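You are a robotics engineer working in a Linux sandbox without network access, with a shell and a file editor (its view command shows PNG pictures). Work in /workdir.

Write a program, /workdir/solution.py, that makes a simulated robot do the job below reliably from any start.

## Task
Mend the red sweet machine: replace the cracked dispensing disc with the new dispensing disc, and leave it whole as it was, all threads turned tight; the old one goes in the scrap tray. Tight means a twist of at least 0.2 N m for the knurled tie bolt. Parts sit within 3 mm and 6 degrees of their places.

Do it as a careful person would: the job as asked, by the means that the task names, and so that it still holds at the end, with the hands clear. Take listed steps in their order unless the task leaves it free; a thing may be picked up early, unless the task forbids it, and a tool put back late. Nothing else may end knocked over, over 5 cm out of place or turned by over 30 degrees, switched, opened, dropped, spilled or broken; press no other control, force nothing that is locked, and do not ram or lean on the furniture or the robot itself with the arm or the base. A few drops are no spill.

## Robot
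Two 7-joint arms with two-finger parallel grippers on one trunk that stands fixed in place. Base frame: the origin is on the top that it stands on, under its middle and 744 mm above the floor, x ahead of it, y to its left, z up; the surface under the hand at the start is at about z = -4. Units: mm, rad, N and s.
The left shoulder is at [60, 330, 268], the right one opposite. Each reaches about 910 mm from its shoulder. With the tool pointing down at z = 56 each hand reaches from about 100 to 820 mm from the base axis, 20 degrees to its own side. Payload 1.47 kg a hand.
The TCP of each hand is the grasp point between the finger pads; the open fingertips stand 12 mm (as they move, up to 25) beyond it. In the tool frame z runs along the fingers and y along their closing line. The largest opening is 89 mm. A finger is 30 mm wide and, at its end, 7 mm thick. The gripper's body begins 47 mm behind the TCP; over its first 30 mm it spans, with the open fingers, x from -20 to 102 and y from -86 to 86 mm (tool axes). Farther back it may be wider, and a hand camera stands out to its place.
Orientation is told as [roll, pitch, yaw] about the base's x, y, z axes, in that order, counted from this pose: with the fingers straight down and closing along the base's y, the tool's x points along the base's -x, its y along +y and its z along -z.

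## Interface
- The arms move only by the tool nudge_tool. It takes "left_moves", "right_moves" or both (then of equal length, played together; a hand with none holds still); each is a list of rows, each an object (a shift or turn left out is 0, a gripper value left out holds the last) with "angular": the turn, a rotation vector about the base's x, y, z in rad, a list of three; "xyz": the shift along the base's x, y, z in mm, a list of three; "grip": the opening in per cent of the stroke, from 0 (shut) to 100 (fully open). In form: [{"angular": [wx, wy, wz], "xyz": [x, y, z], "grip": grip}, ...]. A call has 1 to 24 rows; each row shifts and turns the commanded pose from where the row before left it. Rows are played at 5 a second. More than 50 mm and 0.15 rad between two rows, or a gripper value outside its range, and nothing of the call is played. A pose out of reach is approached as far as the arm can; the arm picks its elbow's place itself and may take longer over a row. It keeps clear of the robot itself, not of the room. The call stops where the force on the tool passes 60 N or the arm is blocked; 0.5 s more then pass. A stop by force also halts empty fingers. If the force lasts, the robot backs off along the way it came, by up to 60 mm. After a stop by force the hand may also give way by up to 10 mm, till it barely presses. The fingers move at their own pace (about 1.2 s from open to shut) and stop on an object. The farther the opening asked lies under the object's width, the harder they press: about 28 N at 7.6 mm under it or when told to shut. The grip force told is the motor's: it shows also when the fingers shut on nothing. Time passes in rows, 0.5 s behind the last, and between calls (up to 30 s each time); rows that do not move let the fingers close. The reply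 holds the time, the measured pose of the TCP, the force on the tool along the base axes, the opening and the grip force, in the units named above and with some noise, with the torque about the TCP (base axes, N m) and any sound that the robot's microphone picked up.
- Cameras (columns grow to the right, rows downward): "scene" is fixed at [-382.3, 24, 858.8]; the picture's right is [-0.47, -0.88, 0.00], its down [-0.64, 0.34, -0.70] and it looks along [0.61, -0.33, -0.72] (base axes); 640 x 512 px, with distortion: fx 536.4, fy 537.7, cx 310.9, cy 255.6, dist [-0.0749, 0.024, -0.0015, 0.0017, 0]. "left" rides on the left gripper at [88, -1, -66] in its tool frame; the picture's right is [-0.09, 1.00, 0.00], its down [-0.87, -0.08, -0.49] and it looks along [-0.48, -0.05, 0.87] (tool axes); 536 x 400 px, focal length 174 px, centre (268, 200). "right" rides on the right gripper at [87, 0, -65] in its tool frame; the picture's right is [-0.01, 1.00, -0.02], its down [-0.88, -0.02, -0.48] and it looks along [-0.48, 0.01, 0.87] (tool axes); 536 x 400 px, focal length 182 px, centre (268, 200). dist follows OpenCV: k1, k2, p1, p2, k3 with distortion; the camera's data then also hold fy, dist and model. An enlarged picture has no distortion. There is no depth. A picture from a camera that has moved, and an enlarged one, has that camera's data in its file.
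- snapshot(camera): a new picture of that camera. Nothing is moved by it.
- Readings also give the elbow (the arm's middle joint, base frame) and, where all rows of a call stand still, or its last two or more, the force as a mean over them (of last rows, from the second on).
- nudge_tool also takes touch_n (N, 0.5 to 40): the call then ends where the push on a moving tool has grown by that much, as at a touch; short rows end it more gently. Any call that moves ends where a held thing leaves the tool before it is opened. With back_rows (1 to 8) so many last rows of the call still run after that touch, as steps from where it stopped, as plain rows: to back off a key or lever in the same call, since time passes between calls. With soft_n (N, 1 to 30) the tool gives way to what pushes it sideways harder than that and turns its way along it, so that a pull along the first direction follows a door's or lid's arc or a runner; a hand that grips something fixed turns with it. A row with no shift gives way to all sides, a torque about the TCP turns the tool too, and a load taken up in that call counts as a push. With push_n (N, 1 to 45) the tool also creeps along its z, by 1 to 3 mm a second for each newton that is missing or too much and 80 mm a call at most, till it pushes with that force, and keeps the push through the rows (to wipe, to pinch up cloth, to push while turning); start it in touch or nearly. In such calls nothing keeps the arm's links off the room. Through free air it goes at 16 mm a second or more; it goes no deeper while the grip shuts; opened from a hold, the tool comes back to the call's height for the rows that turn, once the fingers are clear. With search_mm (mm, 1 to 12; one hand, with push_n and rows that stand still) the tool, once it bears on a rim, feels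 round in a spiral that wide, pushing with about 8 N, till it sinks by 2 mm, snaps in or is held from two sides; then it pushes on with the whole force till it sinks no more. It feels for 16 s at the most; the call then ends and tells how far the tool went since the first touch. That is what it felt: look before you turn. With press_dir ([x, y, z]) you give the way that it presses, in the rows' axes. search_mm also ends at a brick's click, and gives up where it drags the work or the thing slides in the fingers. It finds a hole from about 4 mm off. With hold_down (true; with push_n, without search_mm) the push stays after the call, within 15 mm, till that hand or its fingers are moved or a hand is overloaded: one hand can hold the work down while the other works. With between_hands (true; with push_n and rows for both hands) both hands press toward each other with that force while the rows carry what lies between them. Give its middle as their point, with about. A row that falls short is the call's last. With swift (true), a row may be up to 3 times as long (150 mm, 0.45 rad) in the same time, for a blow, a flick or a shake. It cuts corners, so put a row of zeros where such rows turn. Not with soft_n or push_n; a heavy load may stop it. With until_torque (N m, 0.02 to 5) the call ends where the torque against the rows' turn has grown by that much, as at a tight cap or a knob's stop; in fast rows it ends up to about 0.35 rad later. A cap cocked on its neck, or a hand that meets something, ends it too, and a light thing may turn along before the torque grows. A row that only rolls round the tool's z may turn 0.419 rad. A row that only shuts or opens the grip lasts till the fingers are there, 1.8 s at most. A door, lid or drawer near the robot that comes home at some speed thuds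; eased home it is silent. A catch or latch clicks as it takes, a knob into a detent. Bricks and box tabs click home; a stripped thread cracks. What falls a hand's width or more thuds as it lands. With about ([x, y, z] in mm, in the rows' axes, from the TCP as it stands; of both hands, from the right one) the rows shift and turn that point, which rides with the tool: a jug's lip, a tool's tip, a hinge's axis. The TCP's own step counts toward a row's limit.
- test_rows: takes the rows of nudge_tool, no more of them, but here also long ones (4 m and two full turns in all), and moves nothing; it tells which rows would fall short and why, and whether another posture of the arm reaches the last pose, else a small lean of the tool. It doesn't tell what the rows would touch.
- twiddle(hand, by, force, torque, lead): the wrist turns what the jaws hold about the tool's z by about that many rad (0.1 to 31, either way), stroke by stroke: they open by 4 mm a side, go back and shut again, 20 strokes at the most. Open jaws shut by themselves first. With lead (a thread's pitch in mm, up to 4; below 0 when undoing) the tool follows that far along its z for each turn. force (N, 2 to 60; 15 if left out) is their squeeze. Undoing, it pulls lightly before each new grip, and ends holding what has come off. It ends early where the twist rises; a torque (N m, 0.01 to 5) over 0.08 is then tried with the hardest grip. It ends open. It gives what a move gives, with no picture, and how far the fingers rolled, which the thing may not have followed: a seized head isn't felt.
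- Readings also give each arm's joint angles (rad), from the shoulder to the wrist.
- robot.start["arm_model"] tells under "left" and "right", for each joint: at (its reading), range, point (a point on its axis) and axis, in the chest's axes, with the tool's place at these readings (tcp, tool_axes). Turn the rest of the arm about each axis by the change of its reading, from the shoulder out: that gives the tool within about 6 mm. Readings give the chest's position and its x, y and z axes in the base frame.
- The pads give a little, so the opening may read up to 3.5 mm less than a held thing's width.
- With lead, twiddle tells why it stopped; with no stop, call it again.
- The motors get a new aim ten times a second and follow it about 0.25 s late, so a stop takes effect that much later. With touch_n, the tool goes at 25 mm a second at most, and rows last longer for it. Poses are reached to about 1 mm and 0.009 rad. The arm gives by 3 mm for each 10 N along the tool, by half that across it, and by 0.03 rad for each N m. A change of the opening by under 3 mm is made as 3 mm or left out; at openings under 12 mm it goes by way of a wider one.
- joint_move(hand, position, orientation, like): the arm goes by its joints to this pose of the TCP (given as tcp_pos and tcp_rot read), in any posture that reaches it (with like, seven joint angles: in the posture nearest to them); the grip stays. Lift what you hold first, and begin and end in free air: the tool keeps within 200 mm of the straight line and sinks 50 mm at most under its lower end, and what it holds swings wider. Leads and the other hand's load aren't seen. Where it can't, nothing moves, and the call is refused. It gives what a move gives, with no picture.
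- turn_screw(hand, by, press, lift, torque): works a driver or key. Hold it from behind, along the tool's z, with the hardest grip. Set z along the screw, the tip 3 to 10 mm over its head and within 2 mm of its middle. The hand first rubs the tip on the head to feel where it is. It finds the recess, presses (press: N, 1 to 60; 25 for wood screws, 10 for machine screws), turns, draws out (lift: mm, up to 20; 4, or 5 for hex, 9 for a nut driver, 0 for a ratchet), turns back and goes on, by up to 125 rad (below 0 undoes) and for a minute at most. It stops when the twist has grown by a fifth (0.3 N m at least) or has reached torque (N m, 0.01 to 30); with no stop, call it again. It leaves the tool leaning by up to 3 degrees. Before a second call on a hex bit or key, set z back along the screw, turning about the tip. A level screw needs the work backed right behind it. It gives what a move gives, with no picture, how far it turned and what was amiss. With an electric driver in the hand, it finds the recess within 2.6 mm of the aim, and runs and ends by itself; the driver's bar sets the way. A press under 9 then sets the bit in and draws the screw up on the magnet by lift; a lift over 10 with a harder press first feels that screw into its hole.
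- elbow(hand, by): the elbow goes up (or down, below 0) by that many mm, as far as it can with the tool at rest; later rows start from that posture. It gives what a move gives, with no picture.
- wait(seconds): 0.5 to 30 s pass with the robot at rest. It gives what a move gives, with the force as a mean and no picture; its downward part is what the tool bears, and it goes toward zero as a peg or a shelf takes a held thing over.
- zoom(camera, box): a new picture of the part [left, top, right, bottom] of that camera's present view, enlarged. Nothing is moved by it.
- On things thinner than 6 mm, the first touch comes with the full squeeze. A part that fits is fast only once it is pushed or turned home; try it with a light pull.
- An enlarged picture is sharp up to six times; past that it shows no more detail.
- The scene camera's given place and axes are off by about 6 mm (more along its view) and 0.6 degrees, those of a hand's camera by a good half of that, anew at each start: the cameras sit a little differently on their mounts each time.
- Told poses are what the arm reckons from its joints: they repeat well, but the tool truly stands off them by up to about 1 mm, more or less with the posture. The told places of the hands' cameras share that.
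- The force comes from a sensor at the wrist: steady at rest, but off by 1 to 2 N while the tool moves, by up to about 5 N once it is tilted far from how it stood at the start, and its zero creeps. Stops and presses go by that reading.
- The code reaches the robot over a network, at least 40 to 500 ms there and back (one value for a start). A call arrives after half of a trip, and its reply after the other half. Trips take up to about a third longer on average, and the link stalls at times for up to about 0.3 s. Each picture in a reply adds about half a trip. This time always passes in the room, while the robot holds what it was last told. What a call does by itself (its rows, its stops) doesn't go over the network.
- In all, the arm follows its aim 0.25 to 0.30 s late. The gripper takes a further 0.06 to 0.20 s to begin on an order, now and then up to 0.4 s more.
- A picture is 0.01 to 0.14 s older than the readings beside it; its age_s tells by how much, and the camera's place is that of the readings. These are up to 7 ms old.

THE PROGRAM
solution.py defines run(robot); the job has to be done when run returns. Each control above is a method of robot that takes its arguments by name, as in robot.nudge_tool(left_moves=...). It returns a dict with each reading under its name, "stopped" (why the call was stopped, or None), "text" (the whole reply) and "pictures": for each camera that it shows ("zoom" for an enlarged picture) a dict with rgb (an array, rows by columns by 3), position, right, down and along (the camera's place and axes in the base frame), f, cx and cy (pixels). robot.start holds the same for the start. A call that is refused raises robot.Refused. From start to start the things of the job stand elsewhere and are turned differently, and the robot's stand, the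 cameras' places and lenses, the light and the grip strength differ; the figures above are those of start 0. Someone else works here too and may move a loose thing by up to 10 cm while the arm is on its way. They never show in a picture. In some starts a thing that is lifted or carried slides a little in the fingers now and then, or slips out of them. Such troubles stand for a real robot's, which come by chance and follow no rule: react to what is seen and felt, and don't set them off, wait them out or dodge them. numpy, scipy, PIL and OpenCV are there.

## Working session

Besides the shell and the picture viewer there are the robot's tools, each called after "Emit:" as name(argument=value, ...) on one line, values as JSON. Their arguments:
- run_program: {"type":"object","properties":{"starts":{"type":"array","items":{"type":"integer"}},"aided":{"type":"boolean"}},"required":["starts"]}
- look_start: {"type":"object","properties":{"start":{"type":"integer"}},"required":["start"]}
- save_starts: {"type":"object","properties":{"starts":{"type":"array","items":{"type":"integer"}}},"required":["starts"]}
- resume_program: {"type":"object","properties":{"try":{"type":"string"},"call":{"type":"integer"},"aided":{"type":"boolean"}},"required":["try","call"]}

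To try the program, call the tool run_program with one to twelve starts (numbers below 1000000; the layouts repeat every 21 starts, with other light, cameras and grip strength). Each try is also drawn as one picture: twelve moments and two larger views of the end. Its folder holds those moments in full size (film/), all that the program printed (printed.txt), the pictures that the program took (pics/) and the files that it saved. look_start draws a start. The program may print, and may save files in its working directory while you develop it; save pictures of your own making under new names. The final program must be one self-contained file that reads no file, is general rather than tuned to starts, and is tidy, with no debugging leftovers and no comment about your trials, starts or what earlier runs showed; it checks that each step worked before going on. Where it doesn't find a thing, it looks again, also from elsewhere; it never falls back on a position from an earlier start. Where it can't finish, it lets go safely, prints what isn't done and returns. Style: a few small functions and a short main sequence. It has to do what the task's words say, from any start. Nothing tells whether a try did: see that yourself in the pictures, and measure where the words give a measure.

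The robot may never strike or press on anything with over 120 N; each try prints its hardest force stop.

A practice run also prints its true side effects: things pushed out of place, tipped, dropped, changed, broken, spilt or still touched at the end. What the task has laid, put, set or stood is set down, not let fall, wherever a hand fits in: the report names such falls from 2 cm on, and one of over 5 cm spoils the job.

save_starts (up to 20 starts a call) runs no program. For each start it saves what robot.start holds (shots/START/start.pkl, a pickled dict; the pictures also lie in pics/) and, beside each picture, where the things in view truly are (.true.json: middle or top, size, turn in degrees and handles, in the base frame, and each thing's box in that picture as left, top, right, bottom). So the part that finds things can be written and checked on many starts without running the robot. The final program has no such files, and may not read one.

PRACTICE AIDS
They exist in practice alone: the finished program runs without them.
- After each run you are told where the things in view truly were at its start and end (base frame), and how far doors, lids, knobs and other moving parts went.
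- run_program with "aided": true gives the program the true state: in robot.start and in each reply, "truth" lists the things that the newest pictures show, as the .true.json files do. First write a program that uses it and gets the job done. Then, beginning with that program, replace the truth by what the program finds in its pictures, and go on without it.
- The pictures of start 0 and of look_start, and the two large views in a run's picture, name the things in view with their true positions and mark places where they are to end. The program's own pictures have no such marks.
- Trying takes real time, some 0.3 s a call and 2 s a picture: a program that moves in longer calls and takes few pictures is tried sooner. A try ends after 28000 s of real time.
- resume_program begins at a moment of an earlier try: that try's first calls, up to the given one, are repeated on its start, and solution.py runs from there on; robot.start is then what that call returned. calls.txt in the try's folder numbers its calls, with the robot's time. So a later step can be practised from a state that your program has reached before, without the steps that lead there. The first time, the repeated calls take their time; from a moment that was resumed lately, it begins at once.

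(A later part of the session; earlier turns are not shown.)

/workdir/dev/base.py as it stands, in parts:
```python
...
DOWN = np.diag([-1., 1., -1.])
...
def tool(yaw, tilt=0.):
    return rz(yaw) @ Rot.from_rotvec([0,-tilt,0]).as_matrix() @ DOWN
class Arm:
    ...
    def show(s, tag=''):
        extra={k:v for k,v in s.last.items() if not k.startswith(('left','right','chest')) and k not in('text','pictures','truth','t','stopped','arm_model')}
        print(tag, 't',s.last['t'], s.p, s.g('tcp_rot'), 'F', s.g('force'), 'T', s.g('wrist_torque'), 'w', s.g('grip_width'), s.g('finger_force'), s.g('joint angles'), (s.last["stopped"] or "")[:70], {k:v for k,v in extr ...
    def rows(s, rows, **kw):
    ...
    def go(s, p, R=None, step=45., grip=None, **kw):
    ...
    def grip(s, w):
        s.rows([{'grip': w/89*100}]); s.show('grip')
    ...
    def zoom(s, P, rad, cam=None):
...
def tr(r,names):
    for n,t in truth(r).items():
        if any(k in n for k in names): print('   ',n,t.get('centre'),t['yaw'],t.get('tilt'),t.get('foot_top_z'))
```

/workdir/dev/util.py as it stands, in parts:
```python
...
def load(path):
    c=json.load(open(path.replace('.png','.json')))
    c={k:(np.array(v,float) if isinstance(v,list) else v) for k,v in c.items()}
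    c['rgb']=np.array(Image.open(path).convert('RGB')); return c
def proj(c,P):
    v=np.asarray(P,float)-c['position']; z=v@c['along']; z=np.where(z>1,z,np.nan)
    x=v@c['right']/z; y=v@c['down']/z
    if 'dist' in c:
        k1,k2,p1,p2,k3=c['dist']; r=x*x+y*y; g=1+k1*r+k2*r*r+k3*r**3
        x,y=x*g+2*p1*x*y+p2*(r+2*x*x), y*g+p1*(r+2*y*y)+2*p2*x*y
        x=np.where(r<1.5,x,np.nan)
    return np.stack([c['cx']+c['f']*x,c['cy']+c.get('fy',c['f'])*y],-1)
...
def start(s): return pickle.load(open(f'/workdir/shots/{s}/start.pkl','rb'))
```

View /tmp/a.png

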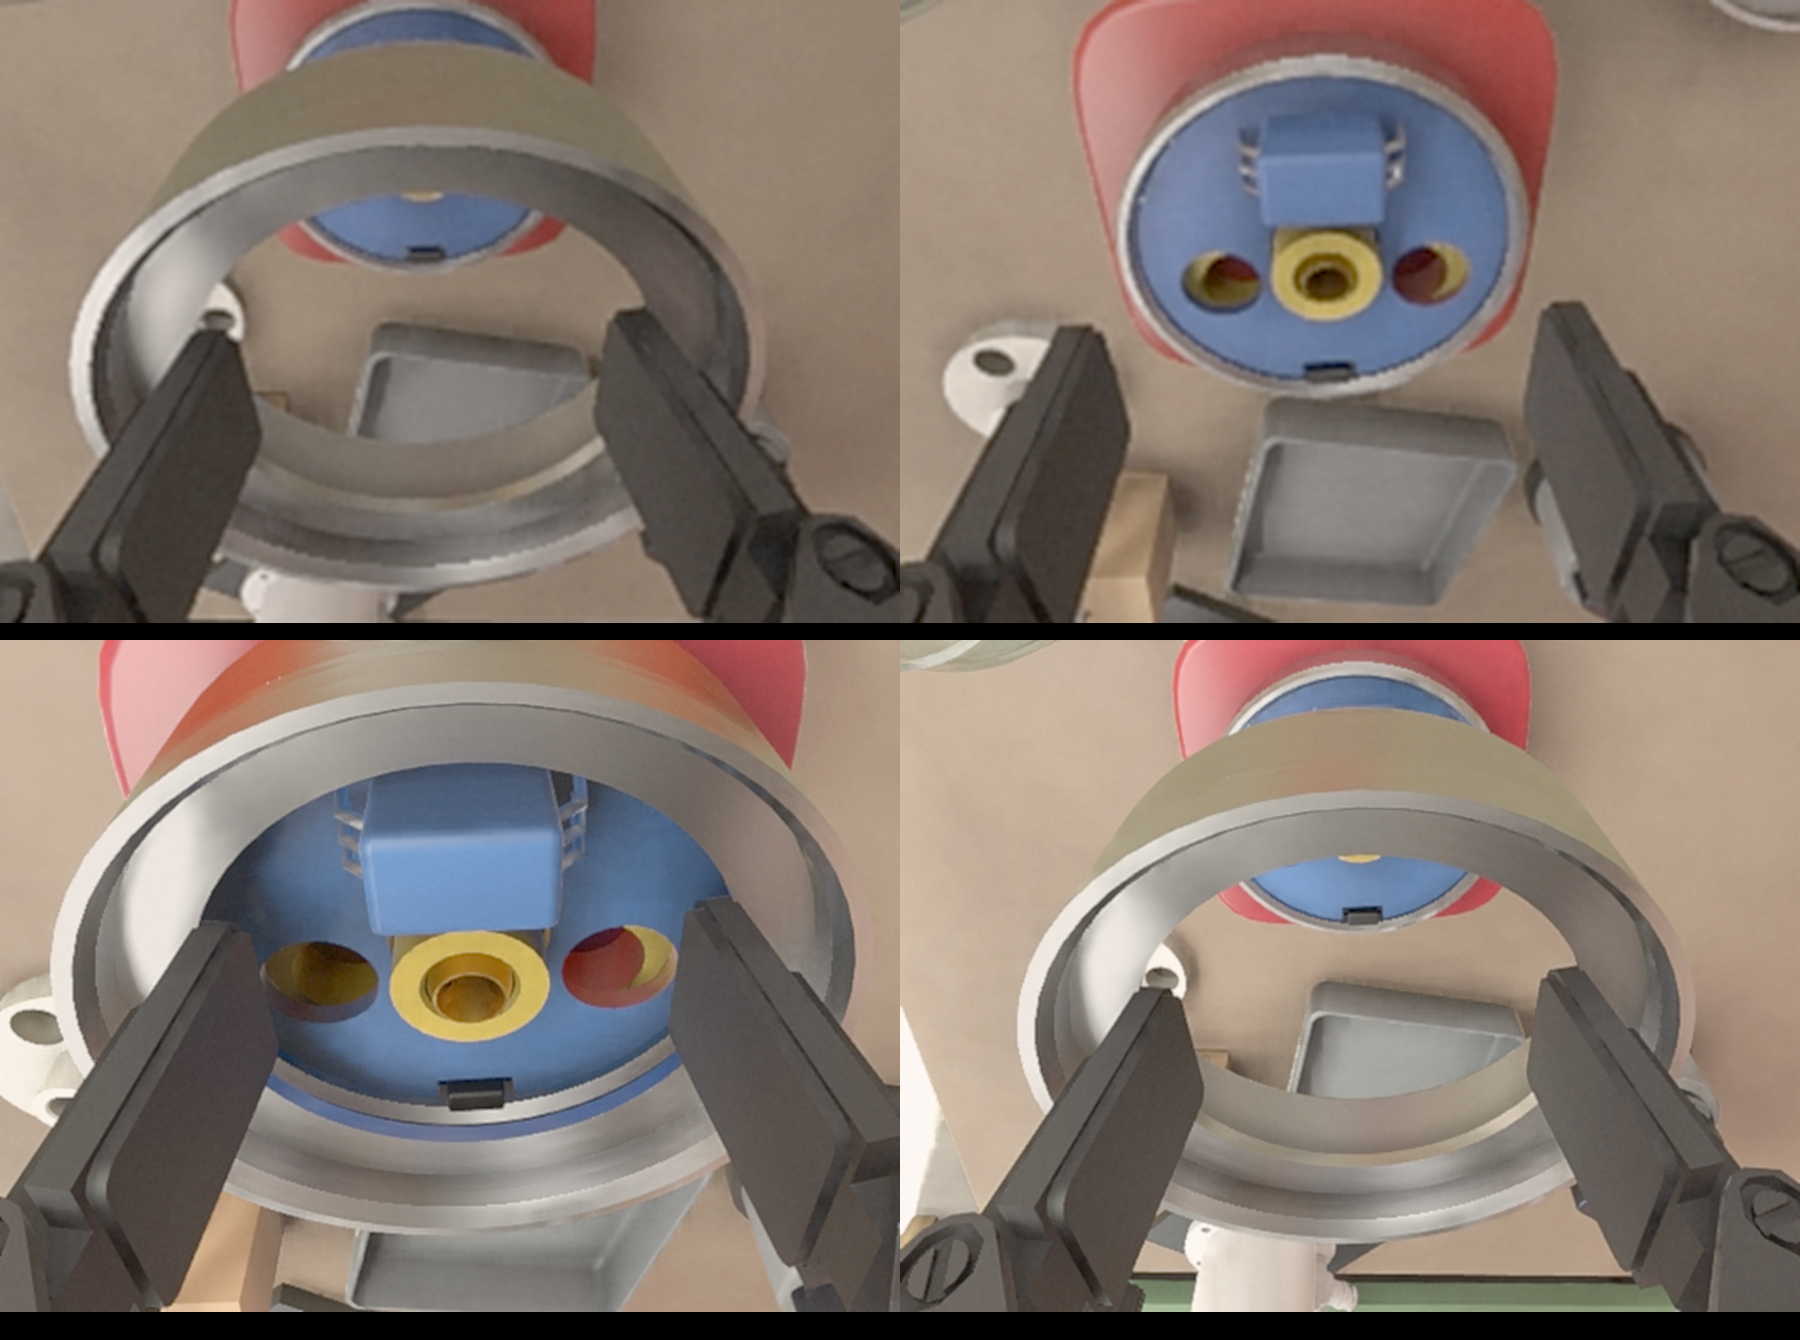

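```bash
cd /workdir && cat > dev/fit0.py <<'EOF'
import sys; sys.path.insert(0,'/workdir/dev')
from util import *
from scipy.spatial.transform import Rotation as Rot
from scipy.optimize import least_squares
from scipy.ndimage import map_coordinates
def corr(c,x):
    A=np.stack([c['right'],c['down'],c['along']],1); u,_,vt=np.linalg.svd(A); A=u@vt
    B=A@Rot.from_rotvec(x[3:6]).as_matrix()
    return dict(c,position=c['position']+A@x[:3],right=B[:,0],down=B[:,1],along=B[:,2])
def circ(cx,cy,r,z,n=90):
    a=np.arange(n)*2*np.pi/n
    return np.stack([cx+r*np.cos(a),cy+r*np.sin(a),z+0*a],1),np.stack([-np.sin(a),np.cos(a),0*a],1)
def samp(im,uv):
    uv=np.nan_to_num(uv,nan=-9).astype(np.float32); sh=uv.shape[:-1]; uv=uv.reshape(sh[0],-1,2)
    return cv2.remap(im,uv[...,0],uv[...,1],cv2.INTER_LINEAR,borderMode=cv2.BORDER_REPLICATE).reshape(*sh,-1)
def edges(c,P,T,rng):
    uv=proj(c,P); t=proj(c,P+.1*T)-uv; t/=np.linalg.norm(t,axis=1)[:,None]; n=t[:,::-1]*[1,-1]
    s=np.arange(-rng-1,rng+1.01,.25)
    im=cv2.GaussianBlur(np.sqrt(c['rgb'].astype(np.float32)+4),(0,0),.8)
    pr=sum(samp(im,uv[:,None]+k*t[:,None]+s[None,:,None]*n[:,None]) for k in(-2,-1,0,1,2))/5
    g=np.linalg.norm(pr[:,8:]-pr[:,:-8],axis=-1); s=s[4:-4]
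    pk=np.zeros_like(g); pk[:,1:-1]=np.where((g[:,1:-1]>=g[:,2:])&(g[:,1:-1]>=g[:,:-2]),g[:,1:-1],0)
    k=(pk*np.exp(-(s/rng)**2)).argmax(1); w=pk[np.arange(len(k)),k]
    return uv+s[k][:,None]*n,n,np.clip(w/.5,0,1)**2*(w>.1)
def draw(c,Ps,k=2):
    im=cv2.resize((255*(c['rgb']/255.)**.7).astype(np.uint8),None,fx=k,fy=k,interpolation=cv2.INTER_CUBIC)
    for P in Ps:
        for u,v in np.nan_to_num(proj(c,P),nan=-9): cv2.circle(im,(int((u+.5)*k),int((v+.5)*k)),1,(0,255,0),-1)
    return im
def lathe(views,cx,cy,r,z):
    out=[]
    for c in views:
        im=cv2.GaussianBlur(np.sqrt(c['rgb'].astype(np.float32)+4),(0,0),.7)
        G=np.dstack([cv2.Sobel(im,-1,1,0),cv2.Sobel(im,-1,0,1)])/8
        S=np.zeros((len(z),len(r)))
        U,T=circ(0,0,1,0,120)
        for i,zz in enumerate(z):
            P=r[:,None,None]*U+[cx,cy,zz]; uv=proj(c,P); t=proj(c,P+.1*T)-uv; t/=np.linalg.norm(t,axis=-1)[...,None]
            g=samp(G,uv); a=np.linalg.norm(g[...,:3]*t[...,1:]-g[...,3:]*t[...,:1],axis=-1); b=np.linalg.norm(g[...,:3]*t[...,:1]+g[...,3:]*t[...,1:],axis=-1)
            a=np.maximum(a-2*b,0); S[i]=np.nanmean(a/(a+.3),1)
        out.append(S)
    return np.array(out)
EOF
cat > /tmp/c.py <<'EOF'
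import sys; sys.path.insert(0,'/workdir/dev')
from fit0 import *
R='/workdir/runs/'
V=[load(R+f+'_zoom.png') for f in ['007_start10/pics/103','007_start10/pics/106','008_start10/pics/116','008_start10/pics/127','008_start10/pics/130','008_start10/pics/134','009_start10/pics/113','009_start10/pics/143','006_start10/pics/071']]
V2=[load(R+f+'_zoom.png') for f in ['005_start10/pics/042','005_start10/pics/044','006_start10/pics/057']]
x=np.array([0,0,0,0,0,0,305.3,-66.7,12.5,102.4,305.5,-67,13,213])
def model(x): return [(corr(c,x),*circ(*x[6:10])) for c in V]+[(corr(c,x),*circ(*x[10:14])) for c in V2]
x0=x.copy(); sig=np.array([3,3,4,.006,.006,.006,1,1,2,.3,1,1,2,.3])
for rng in(16,10,6,3,2):
    E=[edges(c,P,T,rng) for c,P,T in model(x)]
    f=lambda x:np.concatenate([((proj(c,P)-e)*n).sum(1)*w for (c,P,T),(e,n,w) in zip(model(x),E)]+[(x-x0)/sig*3])
    r=least_squares(f,x,loss='soft_l1',f_scale=rng/4,x_scale=sig); x=r.x; print(np.round(x,4),np.median(abs(r.fun)))
np.save('/tmp/cal10.npy',x)
ims=[draw(c,[P],1) for c,P,T in model(x)]
Image.fromarray(np.vstack([np.hstack(ims[i*4:i*4+4]) for i in range(3)])).save('/tmp/a.png')
EOF
python3 /tmp/c.py
```

```text
[-8.210000e-01  1.647200e+00  2.287700e+00  3.100000e-03 -7.000000e-03
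 -3.400000e-03  3.043074e+02 -6.698240e+01  1.208710e+01  1.024798e+02
  3.060001e+02 -6.703170e+01  1.316180e+01  2.129191e+02] 1.5337177987994046
[-1.579000e+00  1.141000e+00  1.768300e+00 -1.800000e-03 -7.100000e-03
 -6.300000e-03  3.044033e+02 -6.652050e+01  1.262730e+01  1.026317e+02
  3.052490e+02 -6.693840e+01  1.364020e+01  2.127699e+02] 0.560245204087167
[-1.767500e+00  1.230000e-01  1.621300e+00 -7.200000e-03 -6.700000e-03
 -5.100000e-03  3.045458e+02 -6.638670e+01  1.281390e+01  1.023563e+02
  3.052427e+02 -6.679410e+01  1.371090e+01  2.130520e+02] 0.26996106421823696
[-1.807100e+00  9.690000e-02  1.570800e+00 -7.300000e-03 -6.500000e-03
 -4.800000e-03  3.045738e+02 -6.636840e+01  1.282450e+01  1.023702e+02
  3.052315e+02 -6.678190e+01  1.370810e+01  2.130361e+02] 0.2439992510504819
[-1.832800e+00  9.160000e-02  1.551400e+00 -7.300000e-03 -6.400000e-03
 -4.700000e-03  3.045766e+02 -6.635140e+01  1.282630e+01  1.023668e+02
  3.052308e+02 -6.677780e+01  1.370540e+01  2.130400e+02] 0.24615144130232947
```

View /tmp/a.png

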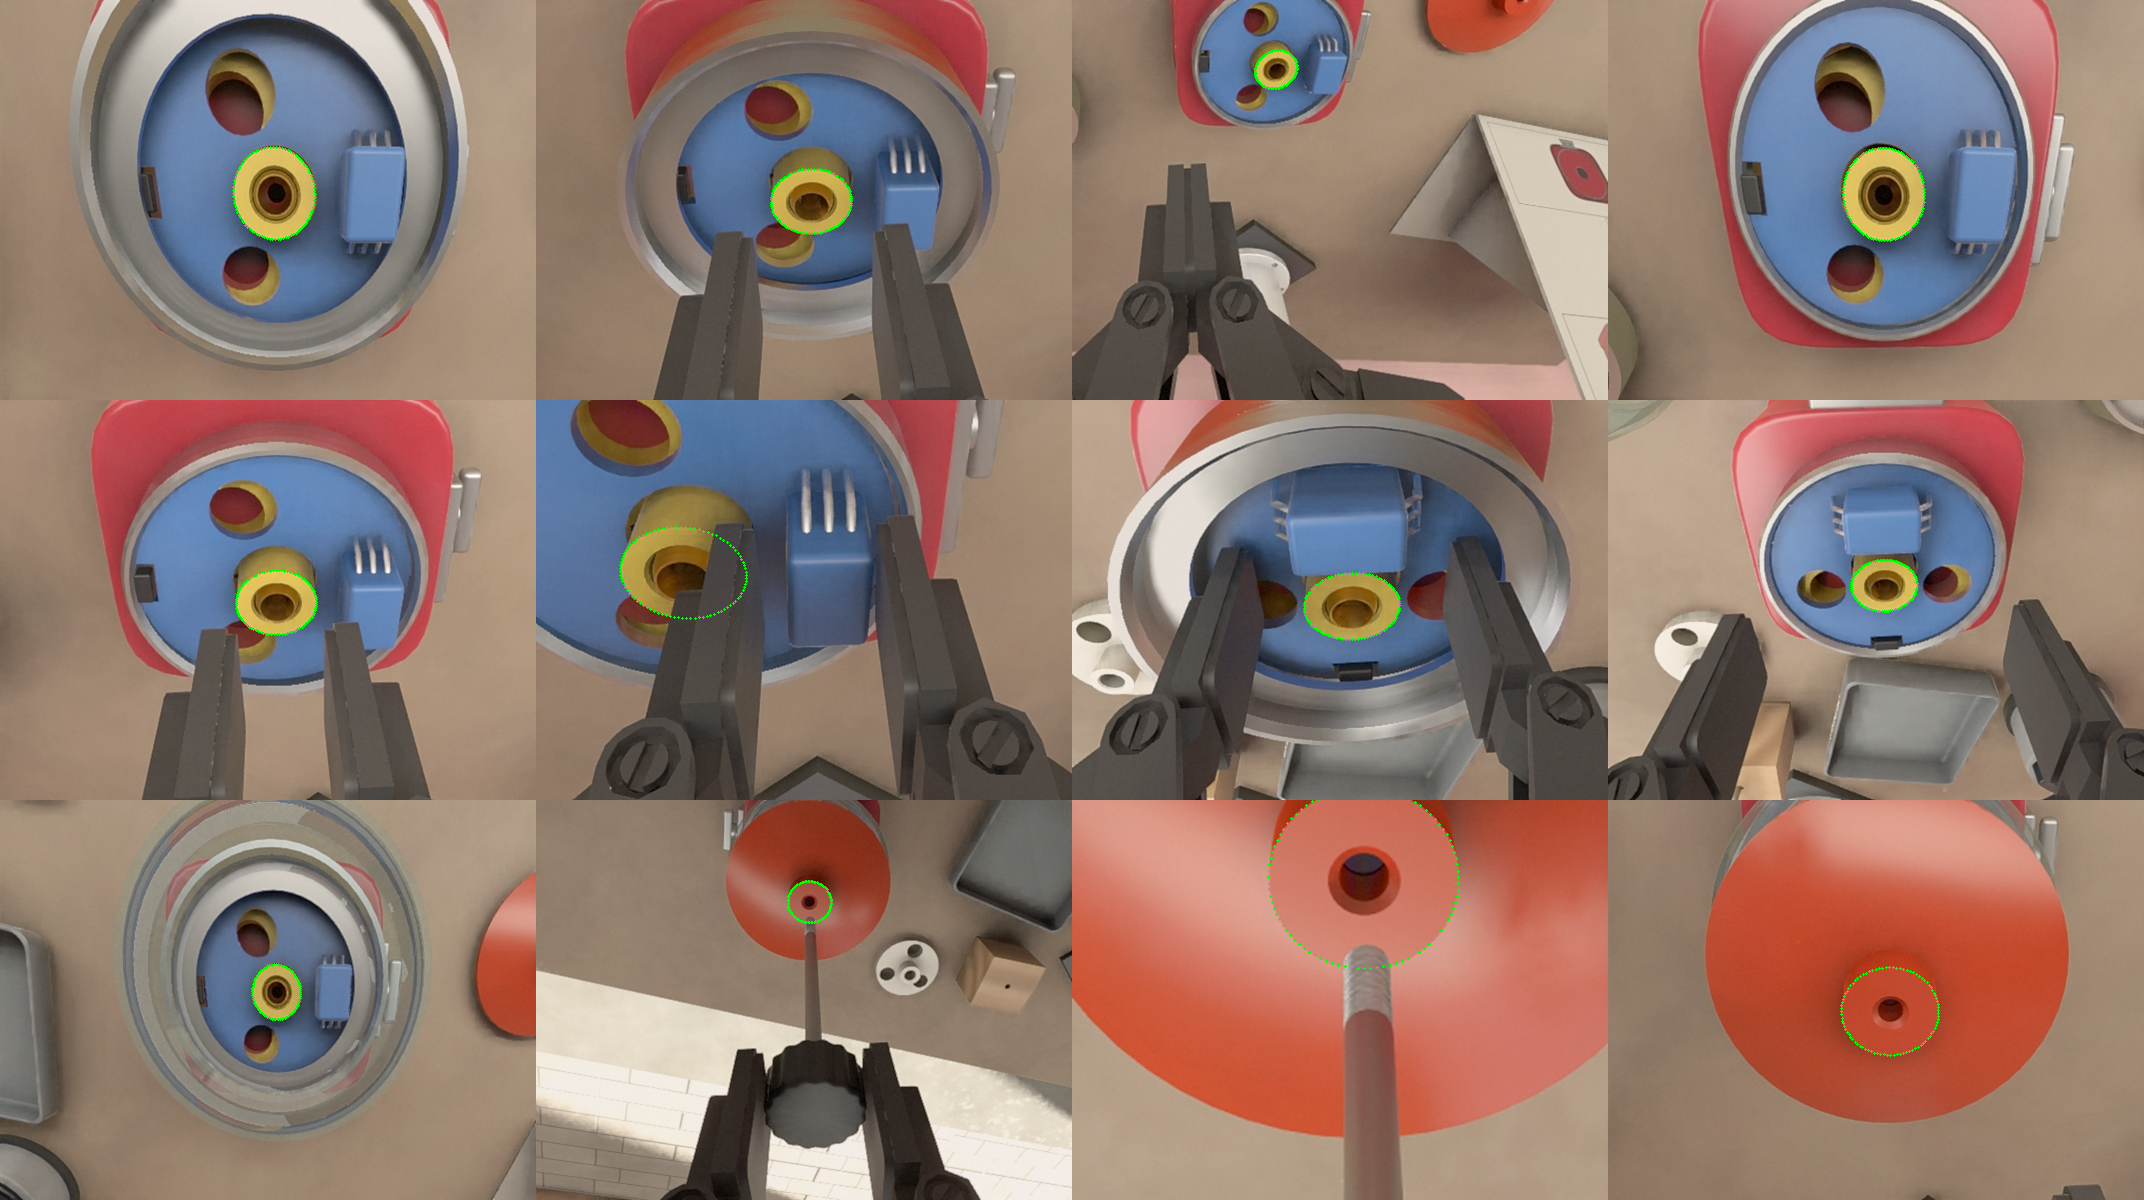

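```bash
cd /workdir && cp /tmp/cal10.npy dev/; cat > /tmp/l.py <<'EOF'
import sys; sys.path.insert(0,'/workdir/dev')
from fit0 import *
from scipy.ndimage import maximum_filter
R='/workdir/runs/'; x=np.load('/workdir/dev/cal10.npy')
def L(*fs): return [corr(load(R+f.replace('/','_start10/pics/')+'_zoom.png'),x) for f in fs]
sets={'lid':(L('005/042','005/044','006/057'),(305.23,-66.78),170,216,(55,186)),
'collar':(L('007/103','007/106','009/113'),(305,-66.4),70,112,(57.5,107)),
'neck':(L('008/127','008/130','009/143'),(305,-66.6),70,112,None),
'disc':(L('008/150','008/153'),(304.58,-66.35),70,112,None),
'globe':(L('006/071','006/074','007/082'),(305.6,-66.8),140,186,None)}
ims=[]
for n,(V,c,z0,z1,_) in sets.items():
    r=np.arange(2,64,.15); z=np.arange(z1,z0,-.15)
    best=None
    if n in('collar','neck','globe'):
        rr=np.arange(46,59,.2); zz={'collar':np.arange(104,109,.3),'neck':np.arange(90,96,.3),'globe':np.arange(180,184,.3)}[n]
        sc=[(lathe(V,c[0]+dx,c[1]+dy,rr,zz).mean(0).max(),c[0]+dx,c[1]+dy) for dx in np.arange(-.9,1,.3) for dy in np.arange(-.9,1,.3)]
        c=max(sc)[1:]
    S=lathe(V,*c,r,z); M=S.mean(0)
    pk=(M==maximum_filter(M,11))&(M>.13)
    print(n,np.round(c,2),[(round(float(r[j]),1),round(float(z[i]),1),round(float(M[i,j]),2)) for i,j in sorted(zip(*np.nonzero(pk)),key=lambda t:-M[t])[:14]])
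    im=np.zeros(M.shape+(3,)); im[...,:len(S)]=S.transpose(1,2,0)[...,:3]
    im=cv2.resize(np.clip(im*450,0,255).astype(np.uint8),None,fx=1.5,fy=1.5)
    for a in range(5,64,5): cv2.putText(im,str(a),(int((a-2)*10)-8,12),0,.4,(255,255,255)); im[14:20,int((a-2)*10)]=255
    for a in range(z0+5,z1,5): cv2.putText(im,str(a),(0,int((z1-a)*10)+4),0,.4,(255,255,255)); im[int((z1-a)*10),-8:]=255
    ims.append(np.pad(im,((0,470-im.shape[0]),(0,4),(0,0))))
ims.append(ims[0]*0)
Image.fromarray(np.vstack([np.hstack(ims[:3]),np.hstack(ims[3:])])).save('/tmp/a.png')
EOF
python3 /tmp/l.py 2>/dev/null
```

```text
lid [305.23 -66.78] [(3.6, 211.5, 0.82), (5.3, 213.1, 0.73), (13.7, 213.0, 0.55), (56.7, 185.5, 0.54), (2.1, 204.3, 0.22), (10.5, 198.6, 0.19), (13.8, 199.9, 0.17), (11.1, 201.6, 0.15), (13.1, 192.1, 0.15), (14.0, 203.2, 0.15), (15.6, 205.3, 0.14), (13.8, 190.0, 0.13)]
collar [304.7 -66.1] [(12.8, 102.5, 0.85), (8.0, 102.4, 0.83), (5.3, 104.5, 0.81), (42.9, 98.3, 0.7), (56.1, 107.3, 0.57), (54.3, 104.3, 0.53), (7.5, 106.6, 0.48), (44.0, 94.3, 0.47), (14.0, 91.6, 0.46), (7.7, 108.8, 0.42), (44.9, 91.7, 0.42), (46.5, 86.3, 0.42), (58.7, 107.3, 0.42), (13.2, 97.7, 0.42)]
neck [304.7 -66.3] [(12.8, 102.2, 0.88), (5.3, 104.2, 0.87), (8.0, 102.2, 0.86), (47.9, 94.9, 0.72), (50.9, 92.3, 0.7), (46.7, 91.7, 0.67), (49.5, 94.9, 0.63), (49.8, 88.6, 0.62), (7.8, 108.1, 0.56), (51.5, 88.3, 0.53), (51.3, 84.1, 0.52), (52.4, 86.0, 0.52), (5.4, 98.2, 0.52), (48.6, 85.6, 0.51)]
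disc [304.58 -66.35] [(7.7, 101.9, 0.83), (40.4, 85.7, 0.79), (5.1, 104.3, 0.78), (12.6, 102.4, 0.69), (50.9, 92.2, 0.67), (41.6, 80.9, 0.63), (42.5, 77.3, 0.6), (47.9, 94.9, 0.58), (44.3, 87.8, 0.58), (39.5, 89.5, 0.58), (5.9, 98.8, 0.57), (7.8, 108.4, 0.57), (49.5, 95.2, 0.55), (43.7, 72.2, 0.55)]
globe [305.3 -66.5] [(3.8, 153.6, 0.41), (6.0, 156.9, 0.39), (5.9, 156.0, 0.39), (3.9, 151.0, 0.39), (9.5, 162.1, 0.38), (9.6, 159.4, 0.38), (6.0, 154.2, 0.37), (3.6, 162.3, 0.37), (6.3, 151.9, 0.37), (3.6, 164.4, 0.37), (9.6, 157.0, 0.37), (9.9, 158.1, 0.37), (5.6, 167.2, 0.37), (6.5, 141.3, 0.37)]
```

View /tmp/a.png

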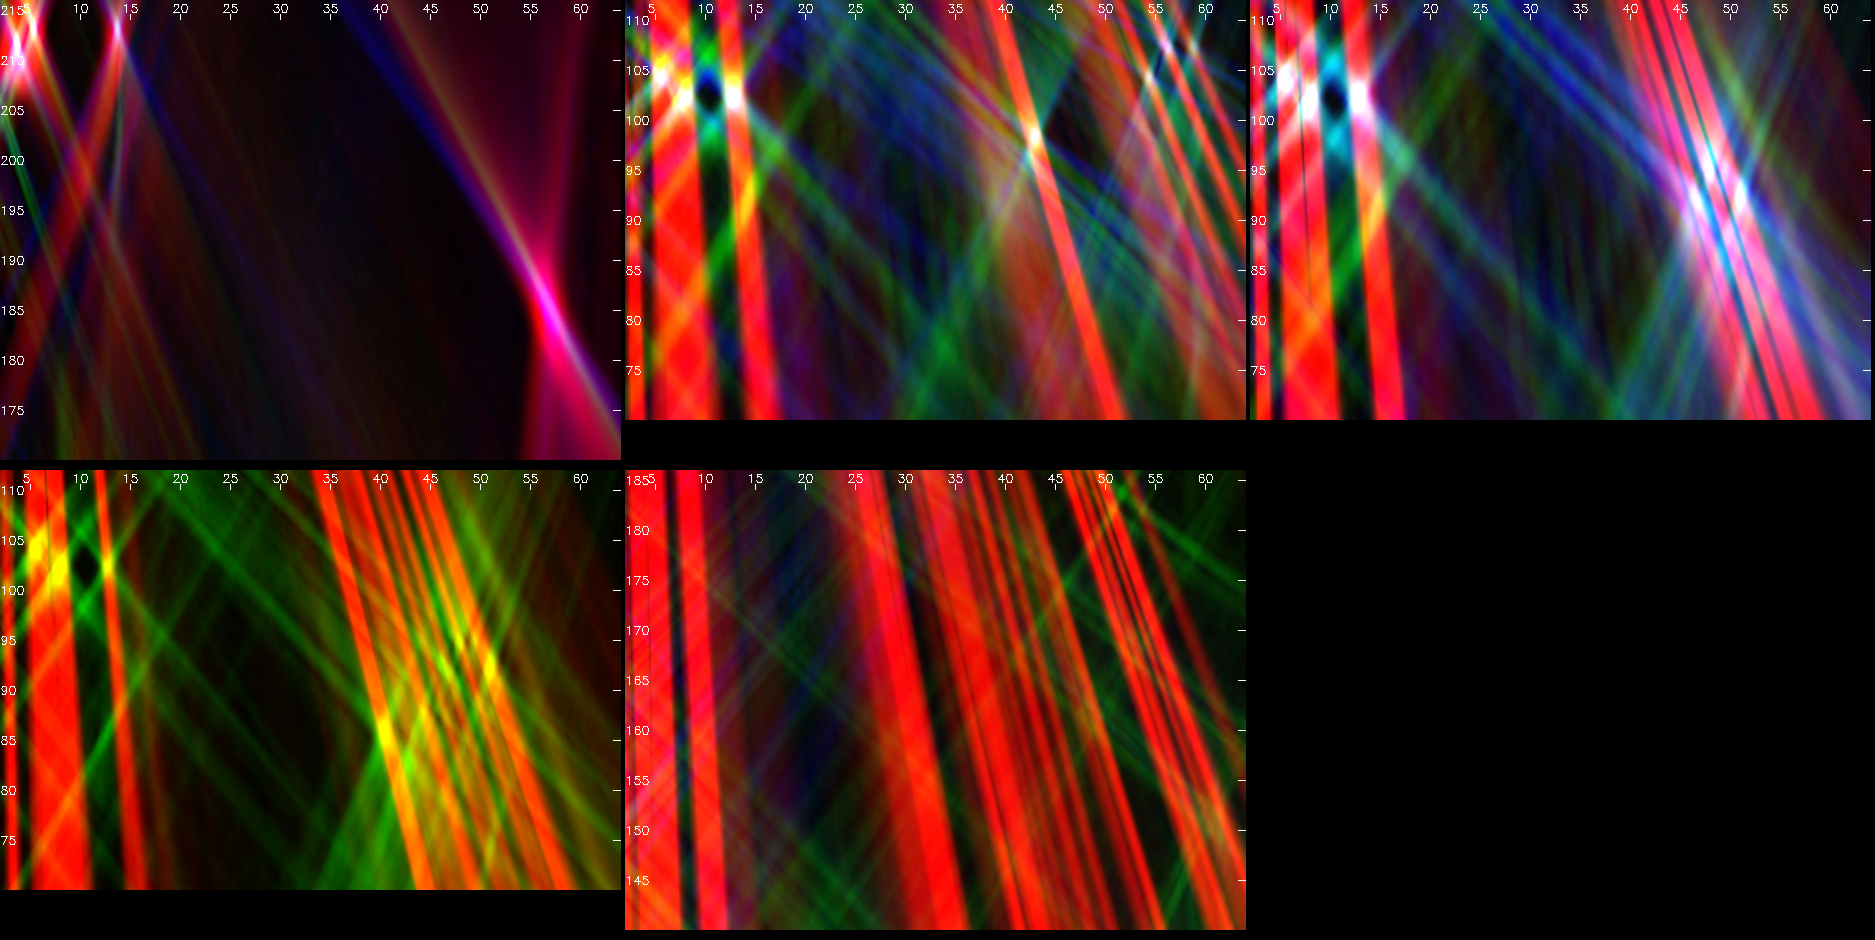

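```bash
cd /workdir && cat > dev/kin0.py <<'EOF'
def fk(m, q):
    q=np.atleast_2d(q); R=np.tile(np.eye(3),(len(q),1,1)); t=np.tile([0,0,268.],(len(q),1)); P=[];A=[]
    for p,a,d in zip(np.array(m['point']),np.array(m['axis']),(q-m['at']).T):
        P.append(R@p+t); A.append(R@a)
        R=R@Rot.from_rotvec(d[:,None]*a).as_matrix(); t=P[-1]-R@p
    return np.stack(P,1),np.stack(A,1),R@np.array(m['tcp'])+t,R@np.array(m['tool_axes']).T
def ikstep(m,q,p,R,L=300.,damp=1e-4,W=np.ones(7)):
    P,A,t,T=fk(m,q)
    e=np.hstack([(p-t)/L,Rot.from_matrix(R@T.transpose(0,2,1)).as_rotvec()])
    J=np.concatenate([np.cross(A,t[:,None]-P)/L,A],2)*W[:,None]
    return q+W*(J@np.linalg.solve(J.transpose(0,2,1)@J+damp*np.eye(6),e[...,None]))[...,0]
def follow(m,q,p,R,W=np.ones(7),n=30):
    _,_,t,T=fk(m,q); w=Rot.from_matrix(R@T[0].T).as_rotvec(); q=np.atleast_2d(q)
    for k in list(np.linspace(0,1,n))+[1,1]:
        q=ikstep(m,q,t[0]+(p-t[0])*k,Rot.from_rotvec(w*k).as_matrix()@T[0],W=W)
    return q[0]
EOF
cat > /tmp/k.py <<'EOF'
import sys,re; sys.path.insert(0,'/workdir/dev')
from util import *
exec(open('/workdir/dev/base.py').read()); exec(open('/workdir/dev/kin0.py').read())
from util import start
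m=start(10)['arm_model']['right']
for run in ['006','007','008']:
  prev=None
  for l in open(f'/workdir/runs/{run}_start10/printed.txt'):
    a=re.findall(r'\[([^\]]*)\]',l)
    if not l.startswith(('go','roll','grip')): continue
    p,r,F,T,q=[np.array(x.split(),float) for x in a[:5]]
    R=Rot.from_euler('xyz',r).as_matrix()@DOWN
    if prev is not None and abs(q-prev).max()>.1:
        print(run,p,q,'err',follow(m,prev,p,R)-q,'fk',np.round(fk(m,q)[2][0]-p,1))
    prev=q
EOF
python3 /tmp/k.py | cut -c1-175
```

```text
006 [219.4 213.7 401.5] [ 1.545  0.435 -0.412  0.991  0.171  1.745  0.401] err [ 0.004  0.001 -0.009 -0.     0.005  0.001 -0.003] fk [-0.2  0.2 -0.1]
006 [218.5 213.  214. ] [ 1.63   0.354 -0.407  1.655  0.15   1.162  0.389] err [-0.003  0.001  0.006 -0.002 -0.002  0.002  0.002] fk [ 1.1 -0.5  0.1]
006 [218.7 212.8 148.5] [ 1.607  0.417 -0.372  1.758  0.176  1.     0.372] err [ 0.017  0.003 -0.018 -0.002  0.009  0.002 -0.006] fk [ 0.7 -0.7 -0.4]
006 [218.1 212.2 329.4] [ 1.559  0.33  -0.349  1.346  0.112  1.485  0.419] err [ 0.037  0.005 -0.049  0.001  0.016  0.    -0.009] fk [-0.1 -0.1  0.3]
006 [305.7 -66.2 331.2] [ 1.463 -0.473 -0.501  2.133 -0.223  1.433  0.241] err [-0.04   0.01   0.029  0.     0.016 -0.004 -0.017] fk [-0.2  0.1  0.1]
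006 [305.3 -66.8 221.9] [ 1.456 -0.436 -0.571  2.414 -0.257  1.117  0.244] err [-0.006  0.002  0.004 -0.001  0.003 -0.001 -0.002] fk [-0.5 -0.1 -0.2]
006 [305.4 -67.9 317.2] [ 1.459 -0.482 -0.508  2.178 -0.23   1.396  0.244] err [ 0.002 -0.001 -0.001  0.001 -0.002 -0.001  0.002] fk [ 0.  -0.2  0.1]
006 [ 470.  -199.9  320.1] [ 1.414 -0.319 -0.955  1.95  -0.262  1.388 -0.267] err [-0.005  0.002  0.004 -0.     0.001 -0.001 -0.002] fk [-0.4  0.2 -0.5]
006 [ 470.4 -200.3   60.3] [ 1.318  0.311 -0.997  2.37   0.443  0.646 -0.815] err [ 0.006  0.001 -0.005  0.001  0.004 -0.    -0.004] fk [ 0.4 -0.1 -0. ]
006 [ 470.3 -200.1  320.4] [ 1.445 -0.339 -0.976  1.951 -0.283  1.389 -0.25 ] err [-0.003  0.004  0.002 -0.001  0.004  0.    -0.002] fk [ 0.  -0.4 -0.2]
006 [ 243.9 -129.1  259. ] [ 1.356 -0.799 -0.398  2.555 -0.293  1.351  0.339] err [-0.001  0.001 -0.     0.001  0.    -0.001 -0.002] fk [-0.1 -0.   0.4]
006 [347.  -23.9 260. ] [ 1.454 -0.227 -0.585  2.147 -0.134  1.189  0.133] err [ 0.033 -0.005 -0.031 -0.001 -0.009  0.     0.007] fk [-0.7 -0.1 -0.2]
007 [ 341.6 -102.1  230.7] [ 1.389 -0.457 -0.628  2.388 -0.29   1.148  0.134] err [ 0.003 -0.002 -0.003 -0.    -0.001 -0.     0.002] fk [-0.1 -0.1 -0.5]
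007 [ 341.8 -102.   197.4] [ 1.382 -0.415 -0.651  2.456 -0.29   1.04   0.124] err [ 0.009 -0.003 -0.008  0.    -0.005  0.001  0.005] fk [-0.  -0.1 -0.1]
007 [ 340.7 -101.3  260.3] [ 1.391 -0.48  -0.6    2.32  -0.284  1.239  0.141] err [-0.009  0.003  0.009  0.001  0.003 -0.002 -0.003] fk [-0.  -0.3  0. ]
007 [ 341.4 -101.8  299.5] [ 1.386 -0.485 -0.571  2.217 -0.26   1.351  0.127] err [ 0.011 -0.005 -0.008 -0.001 -0.005  0.002  0.006] fk [-0.  -0.1 -0.7]
007 [516.  -75.2 300.3] [ 1.321  0.23  -0.918  1.649  0.188  1.356 -0.424] err [-0.023 -0.007  0.029  0.    -0.008 -0.001  0.006] fk [ 0.2 -0.2 -0.1]
007 [515.6 -75.9 109.4] [ 1.232  0.433 -0.789  1.984  0.4    0.883 -0.567] err [ 0.012  0.004 -0.012 -0.     0.008  0.001 -0.007] fk [ 0.1 -0.6 -0.2]
007 [514.9 -75.8 259.9] [ 1.307  0.23  -0.885  1.759  0.19   1.241 -0.426] err [ 0.002 -0.001 -0.001  0.002 -0.001 -0.002  0.002] fk [ 0.1 -0.2  0. ]
007 [ 246.6 -129.2  180. ] [ 1.33  -0.733 -0.476  2.742 -0.351  1.1    0.33 ] err [-0.005  0.002  0.003 -0.001  0.005 -0.002 -0.004] fk [-0.3 -0.2 -0.1]
007 [318.9 -53.5 180.1] [ 1.45  -0.298 -0.606  2.438 -0.204  0.96   0.183] err [ 0.022 -0.005 -0.021 -0.    -0.009  0.002  0.009] fk [ 0.2  0.1 -0.1]
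008 [267.2 -26.2 231.2] [ 1.494 -0.389 -0.471  2.374 -0.19   1.124  0.339] err [ 0.026 -0.005 -0.022 -0.    -0.011  0.003  0.009] fk [ 0.1  0.  -0.1]
008 [252.9 -52.2 231.1] [ 1.457 -0.501 -0.435  2.459 -0.222  1.152  0.365] err [ 0.009 -0.002 -0.007  0.    -0.004  0.001  0.003] fk [ 0.4 -0.1  0.1]
008 [ 181.8 -181.    59.3] [ 1.316 -0.876 -0.731  3.163 -0.738  0.857  0.534] err [-0.156  0.067  0.239  0.019  0.23  -0.087 -0.147] fk [-0.6 -0.3 -0.4]
008 [ 182.3 -180.8   31.1] [ 1.655 -1.002 -1.265  3.115 -1.25   1.009  0.827] err [-0.323  0.349  0.463  0.055  0.423 -0.377 -0.26 ] fk [0.7 0.3 0. ]
008 [ 182.4 -180.9  199.7] [ 1.723 -1.347 -0.611  2.845 -0.597  1.587  0.757] err [-0.001 -0.    -0.001  0.001  0.001 -0.001 -0.001] fk [ 0.3 -0.   0.4]
008 [ 242.  -126.9  179.6] [ 1.866 -1.058 -0.878  2.698 -0.754  1.365  0.724] err [ 0.002 -0.003 -0.002 -0.001 -0.002  0.001  0.001] fk [-0.2 -0.2 -0.1]
008 [320.4 -52.9 180.3] [ 2.189 -0.78  -1.199  2.377 -0.764  1.232  0.635] err [-0.    -0.003  0.002  0.001 -0.003 -0.001  0.003] fk [-0.1 -0.4 -0.4]
008 [323.6 -85.7 150.1] [ 2.082 -0.836 -1.218  2.487 -0.848  1.185  0.618] err [-0.002  0.003  0.001  0.     0.002 -0.003 -0.001] fk [-0.  -0.2 -0.2]
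008 [323.5 -86.3 230.1] [ 2.042 -0.864 -1.021  2.351 -0.717  1.396  0.581] err [ 0.002 -0.002  0.     0.    -0.003  0.001  0.002] fk [-0.1 -0.2 -0.1]
008 [ 618.8 -198.1  229.6] [ 2.433 -0.92  -1.66   1.515 -0.913  1.534 -0.035] err [-0.002 -0.009  0.009 -0.    -0.01   0.006  0.004] fk [-0.2  0.7 -0. ]
008 [ 620.3 -200.6   50.9] [ 2.442 -1.131 -1.874  1.702 -1.147  1.241  0.066] err [ 0.002  0.008 -0.008  0.002  0.008 -0.008 -0.004] fk [0.1 0.  0.1]
008 [ 618.4 -199.8  199.1] [ 2.414 -0.949 -1.686  1.574 -0.944  1.477 -0.017] err [-0.001 -0.009  0.009  0.002 -0.01   0.004  0.004] fk [ 0.3 -1.   0.3]
008 [ 242.8 -126.7  179.6] [ 1.824 -1.016 -0.855  2.702 -0.723  1.33   0.691] err [-0.007  0.007  0.007  0.001  0.006 -0.007 -0.006] fk [ 0.2 -0.5 -0.3]
008 [318.4 -53.2 180.9] [ 2.138 -0.719 -1.169  2.393 -0.712  1.185  0.597] err [ 0.002 -0.003 -0.001 -0.001 -0.002  0.001  0.002] fk [-0.1 -0.3 -0.1]
```

```bash
cd /workdir && python3 - <<'EOF'
import pickle
m=pickle.load(open('shots/10/start.pkl','rb'))['arm_model']
open('dev/model10.py','w').write('MODEL='+repr(m)+'''
def jm(A,q,p=None,R=None):
    m=MODEL[A.side]
    if p is None: _,_,p,R=fk(m,q); p=p[0]; R=R[0]
    t=A.last['t']
    try:
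        A.last=A.r.joint_move(hand=A.side,position=list(map(float,p)),orientation=Rot.from_matrix(R@DOWN).as_euler('xyz').tolist(),like=list(map(float,q)))
        A.show('jm'); print('      dq',A.g('joint angles')-q)
    except A.r.Refused as e: print('refused',e)
def jgo(A,p,R=None):
    R=A.R if R is None else R; p=np.array(p,float)
    jm(A,follow(MODEL[A.side],A.g('joint angles'),p,R),p,R)
''')
EOF
sed -i "s/s.g('finger_force'), s.g('joint angles'),/s.g('finger_force'), s.g('joint angles') if tag=='jm' else '',/" dev/base.py
cat dev/base.py dev/kin0.py dev/model10.py > solution.py; cat >> solution.py <<'EOF'
def run(robot):
    A=Arm(robot,'right'); L=Arm(robot,'left'); t0=time.time()
    print('arm_model' in robot.start)
    c=np.array([304.7,-66.2])
    for az in(43+11.25,43):
        Y=np.radians(az)+np.pi/2
        u=np.array([np.cos(np.radians(az)),np.sin(np.radians(az))])
        g=c+49*u
        A.go([*g,150],tool(Y),grip=32)
        A.go([*g,93+25],touch_n=2)
        A.grip(0)
        tr(robot.snapshot(camera='right'),['collar'])
        for z in(130,142,200): A.go([*g,z],step=10)
        tr(L.zoom([*c,180],50),['collar'])
        if az==43: break
        A.go([*g,145]); A.go([*g,112],touch_n=4); A.grip(32); A.go([*g,150])
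    for dx,dy in((2,0),(0,3),(-4,0)):
        A.go([g[0]+dx,g[1]+dy,145]); A.go([g[0]+dx,g[1]+dy,112],touch_n=6)
        tr(robot.snapshot(camera='right'),['collar','body'])
        A.go([*A.p[:2],145],step=10)
    A.go([*g,200])
    jgo(A,[*g,220]); jgo(A,[g[0]+100,g[1],220]); jgo(A,[g[0]+100,g[1]+250,300],tool(Y+1.5)); jgo(A,[*g,220],tool(Y))
    tr(L.zoom([*c,200],50),['collar'])
    print(time.time()-t0)
EOF
```

```text
(no output)
```

Emit:
resume_program(try="runs/007_start10", call=88, aided=true)

```text
start 10: the program ran to its end; ended at 274 s after 41 calls; force stops 0; side effects: gum collar is still touched; picture: runs/010_start10/film.png
truly, at the start (base frame, mm): sweet machine body middle [311.0, -73.0, 48.0], turned 44.0 degrees; new dispensing disc middle [308.0, 145.0, 5.0], turned -172.0 degrees; brush plate middle [305.0, -67.0, 100.0], turned 44.0 degrees; globe collar middle [305.0, -67.0, 91.0], turned 44.0 degrees; sweet machine globe middle [305.0, -67.0, 140.0], turned 44.0 degrees; sweet machine lid middle [305.0, -67.0, 194.0], turned 44.0 degrees; knurled tie bolt middle [305.0, -67.0, 159.0], turned 44.0 degrees; cracked dispensing disc middle [305.0, -67.0, 88.0], turned 44.0 degrees; gum scrap top [116.0, 107.0, -5.0], turned 120.0 degrees
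truly, at the end (base frame, mm): sweet machine body middle [311.0, -73.0, 48.0], turned 44.0 degrees; new dispensing disc middle [308.0, 145.0, 5.0], turned -172.0 degrees; brush plate middle [305.0, -67.0, 100.0], turned 44.0 degrees; globe collar middle [306.0, -66.0, 194.0], turned 45.0 degrees; sweet machine globe middle [480.0, -39.0, 32.0], turned 42.0 degrees; sweet machine lid middle [469.0, -201.0, 10.0], turned 46.0 degrees; knurled tie bolt middle [221.0, 213.0, 64.0], turned 156.0 degrees; cracked dispensing disc middle [305.0, -67.0, 88.0], turned 44.0 degrees; gum scrap top [116.0, 107.0, -5.0], turned 120.0 degrees; bolt stand middle [220.0, 213.0, 20.0], turned 129.0 degrees; scrap tray middle [116.0, 107.0, 5.0], turned 120.0 degrees
.0, 190.0]
go t 255.8 [342.4 -32.4 144.6] [-0.004 -0.002  2.318] F [-0.1 -0.3 -2.7] T [ 0.1  -0.08  0.01] w 17.6 28.0   {}
go t 257.8 [342.6 -32.6 117.7] [-0.004 -0.002  2.318] F [-0.3 -0.4 -2.5] T [ 0.09 -0.07  0.01] w 17.3 27.4  stopped in row 1 (right hand): the force on the tool changed by as muc {}
    sweet machine body [311.0, -73.0, 48.0] 44.0 0 [-9.0, 104.0]
    globe collar [307.0, -66.0, 91.0] 44.0 0 [74.0, 107.0]
go t 259.2 [342.7 -32.9 145.3] [-0.005 -0.002  2.318] F [ 0.  -0.1 -2.6] T [ 0.08 -0.07  0.01] w 17.3 28.0   {}
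go t 260.0 [340.3 -29.4 145.3] [-0.005 -0.002  2.32 ] F [-0.1 -0.1 -2.6] T [ 0.09 -0.1   0.02] w 17.3 27.5   {}
go t 262.1 [340.4 -31.4 117.9] [-0.002  0.     2.32 ] F [ 0.1 -3.8 -1.2] T [ 0.02 -0.08  0.05] w 17.3 28.1  stopped in row 1 (right hand): the force on the tool changed by as muc {}
    sweet machine body [311.0, -73.0, 48.0] 44.0 0 [-9.0, 104.0]
    globe collar [305.0, -65.0, 91.0] 45.0 0 [74.0, 108.0]
go t 263.4 [340.9 -29.6 145.2] [-0.005 -0.002  2.318] F [ 0.1 -0.1 -2.6] T [ 0.08 -0.06  0.02] w 17.3 28.2   {}
go t 264.2 [336.2 -33.3 145. ] [-0.005 -0.002  2.318] F [ 0.2 -0.1 -2.5] T [ 0.1  -0.05  0.02] w 17.3 27.4   {}
go t 266.3 [339.2 -33.  118.5] [-0.014  0.003  2.322] F [ 4.6 -0.5 -3.4] T [ 0.13 -0.19  0.12] w 17.3 27.9  stopped in row 1 (right hand): the force on the tool changed by as muc {}
    sweet machine body [311.0, -73.0, 48.0] 44.0 0 [-9.0, 104.0]
    globe collar [304.0, -67.0, 91.0] 45.0 0 [74.0, 109.0]
go t 267.7 [336.  -33.2 145. ] [-0.005  0.     2.323] F [-0.1 -0.1 -2.8] T [ 0.08 -0.07  0.01] w 17.3 27.6   {}
go t 268.7 [340.8 -32.3 200.5] [-0.007  0.     2.321] F [-0.3  0.  -2.4] T [ 0.07 -0.13  0.01] w 17.3 27.3   {}
jm t 269.6 [340.5 -32.7 219.8] [-0.007  0.     2.321] F [-0.3 -0.6 -2.8] T [ 0.14 -0.1   0.01] w 17.3 27.3 [ 1.157 -0.206 -0.323  2.276 -0.077  1.058  1.696]  {}
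      dq [-0.005  0.003  0.005 -0.001  0.     0.001 -0.002]
jm t 271.5 [440.5 -32.6 220.1] [-0.007 -0.002  2.321] F [-0.1 -0.2 -2.5] T [ 0.09 -0.08  0.01] w 17.3 27.6 [ 1.066  0.051 -0.41   2.011  0.026  1.077  1.464]  {}
      dq [-0.02  -0.001  0.021 -0.     0.001  0.001 -0.001]
refused it found no way there; nothing moved
jm t 273.5 [341.3 -32.5 220.3] [0.    0.    2.319] F [ 0.2 -0.2 -2.6] T [ 0.09 -0.05  0.01] w 17.3 27.6 [ 1.121 -0.197 -0.291  2.265 -0.065  1.066  1.689]  {}
      dq [-0.018  0.005  0.016 -0.005  0.004  0.001 -0.002]
    globe collar [306.0, -66.0, 194.0] 45.0 0 [176.0, 211.0]
78.81830596923828
```

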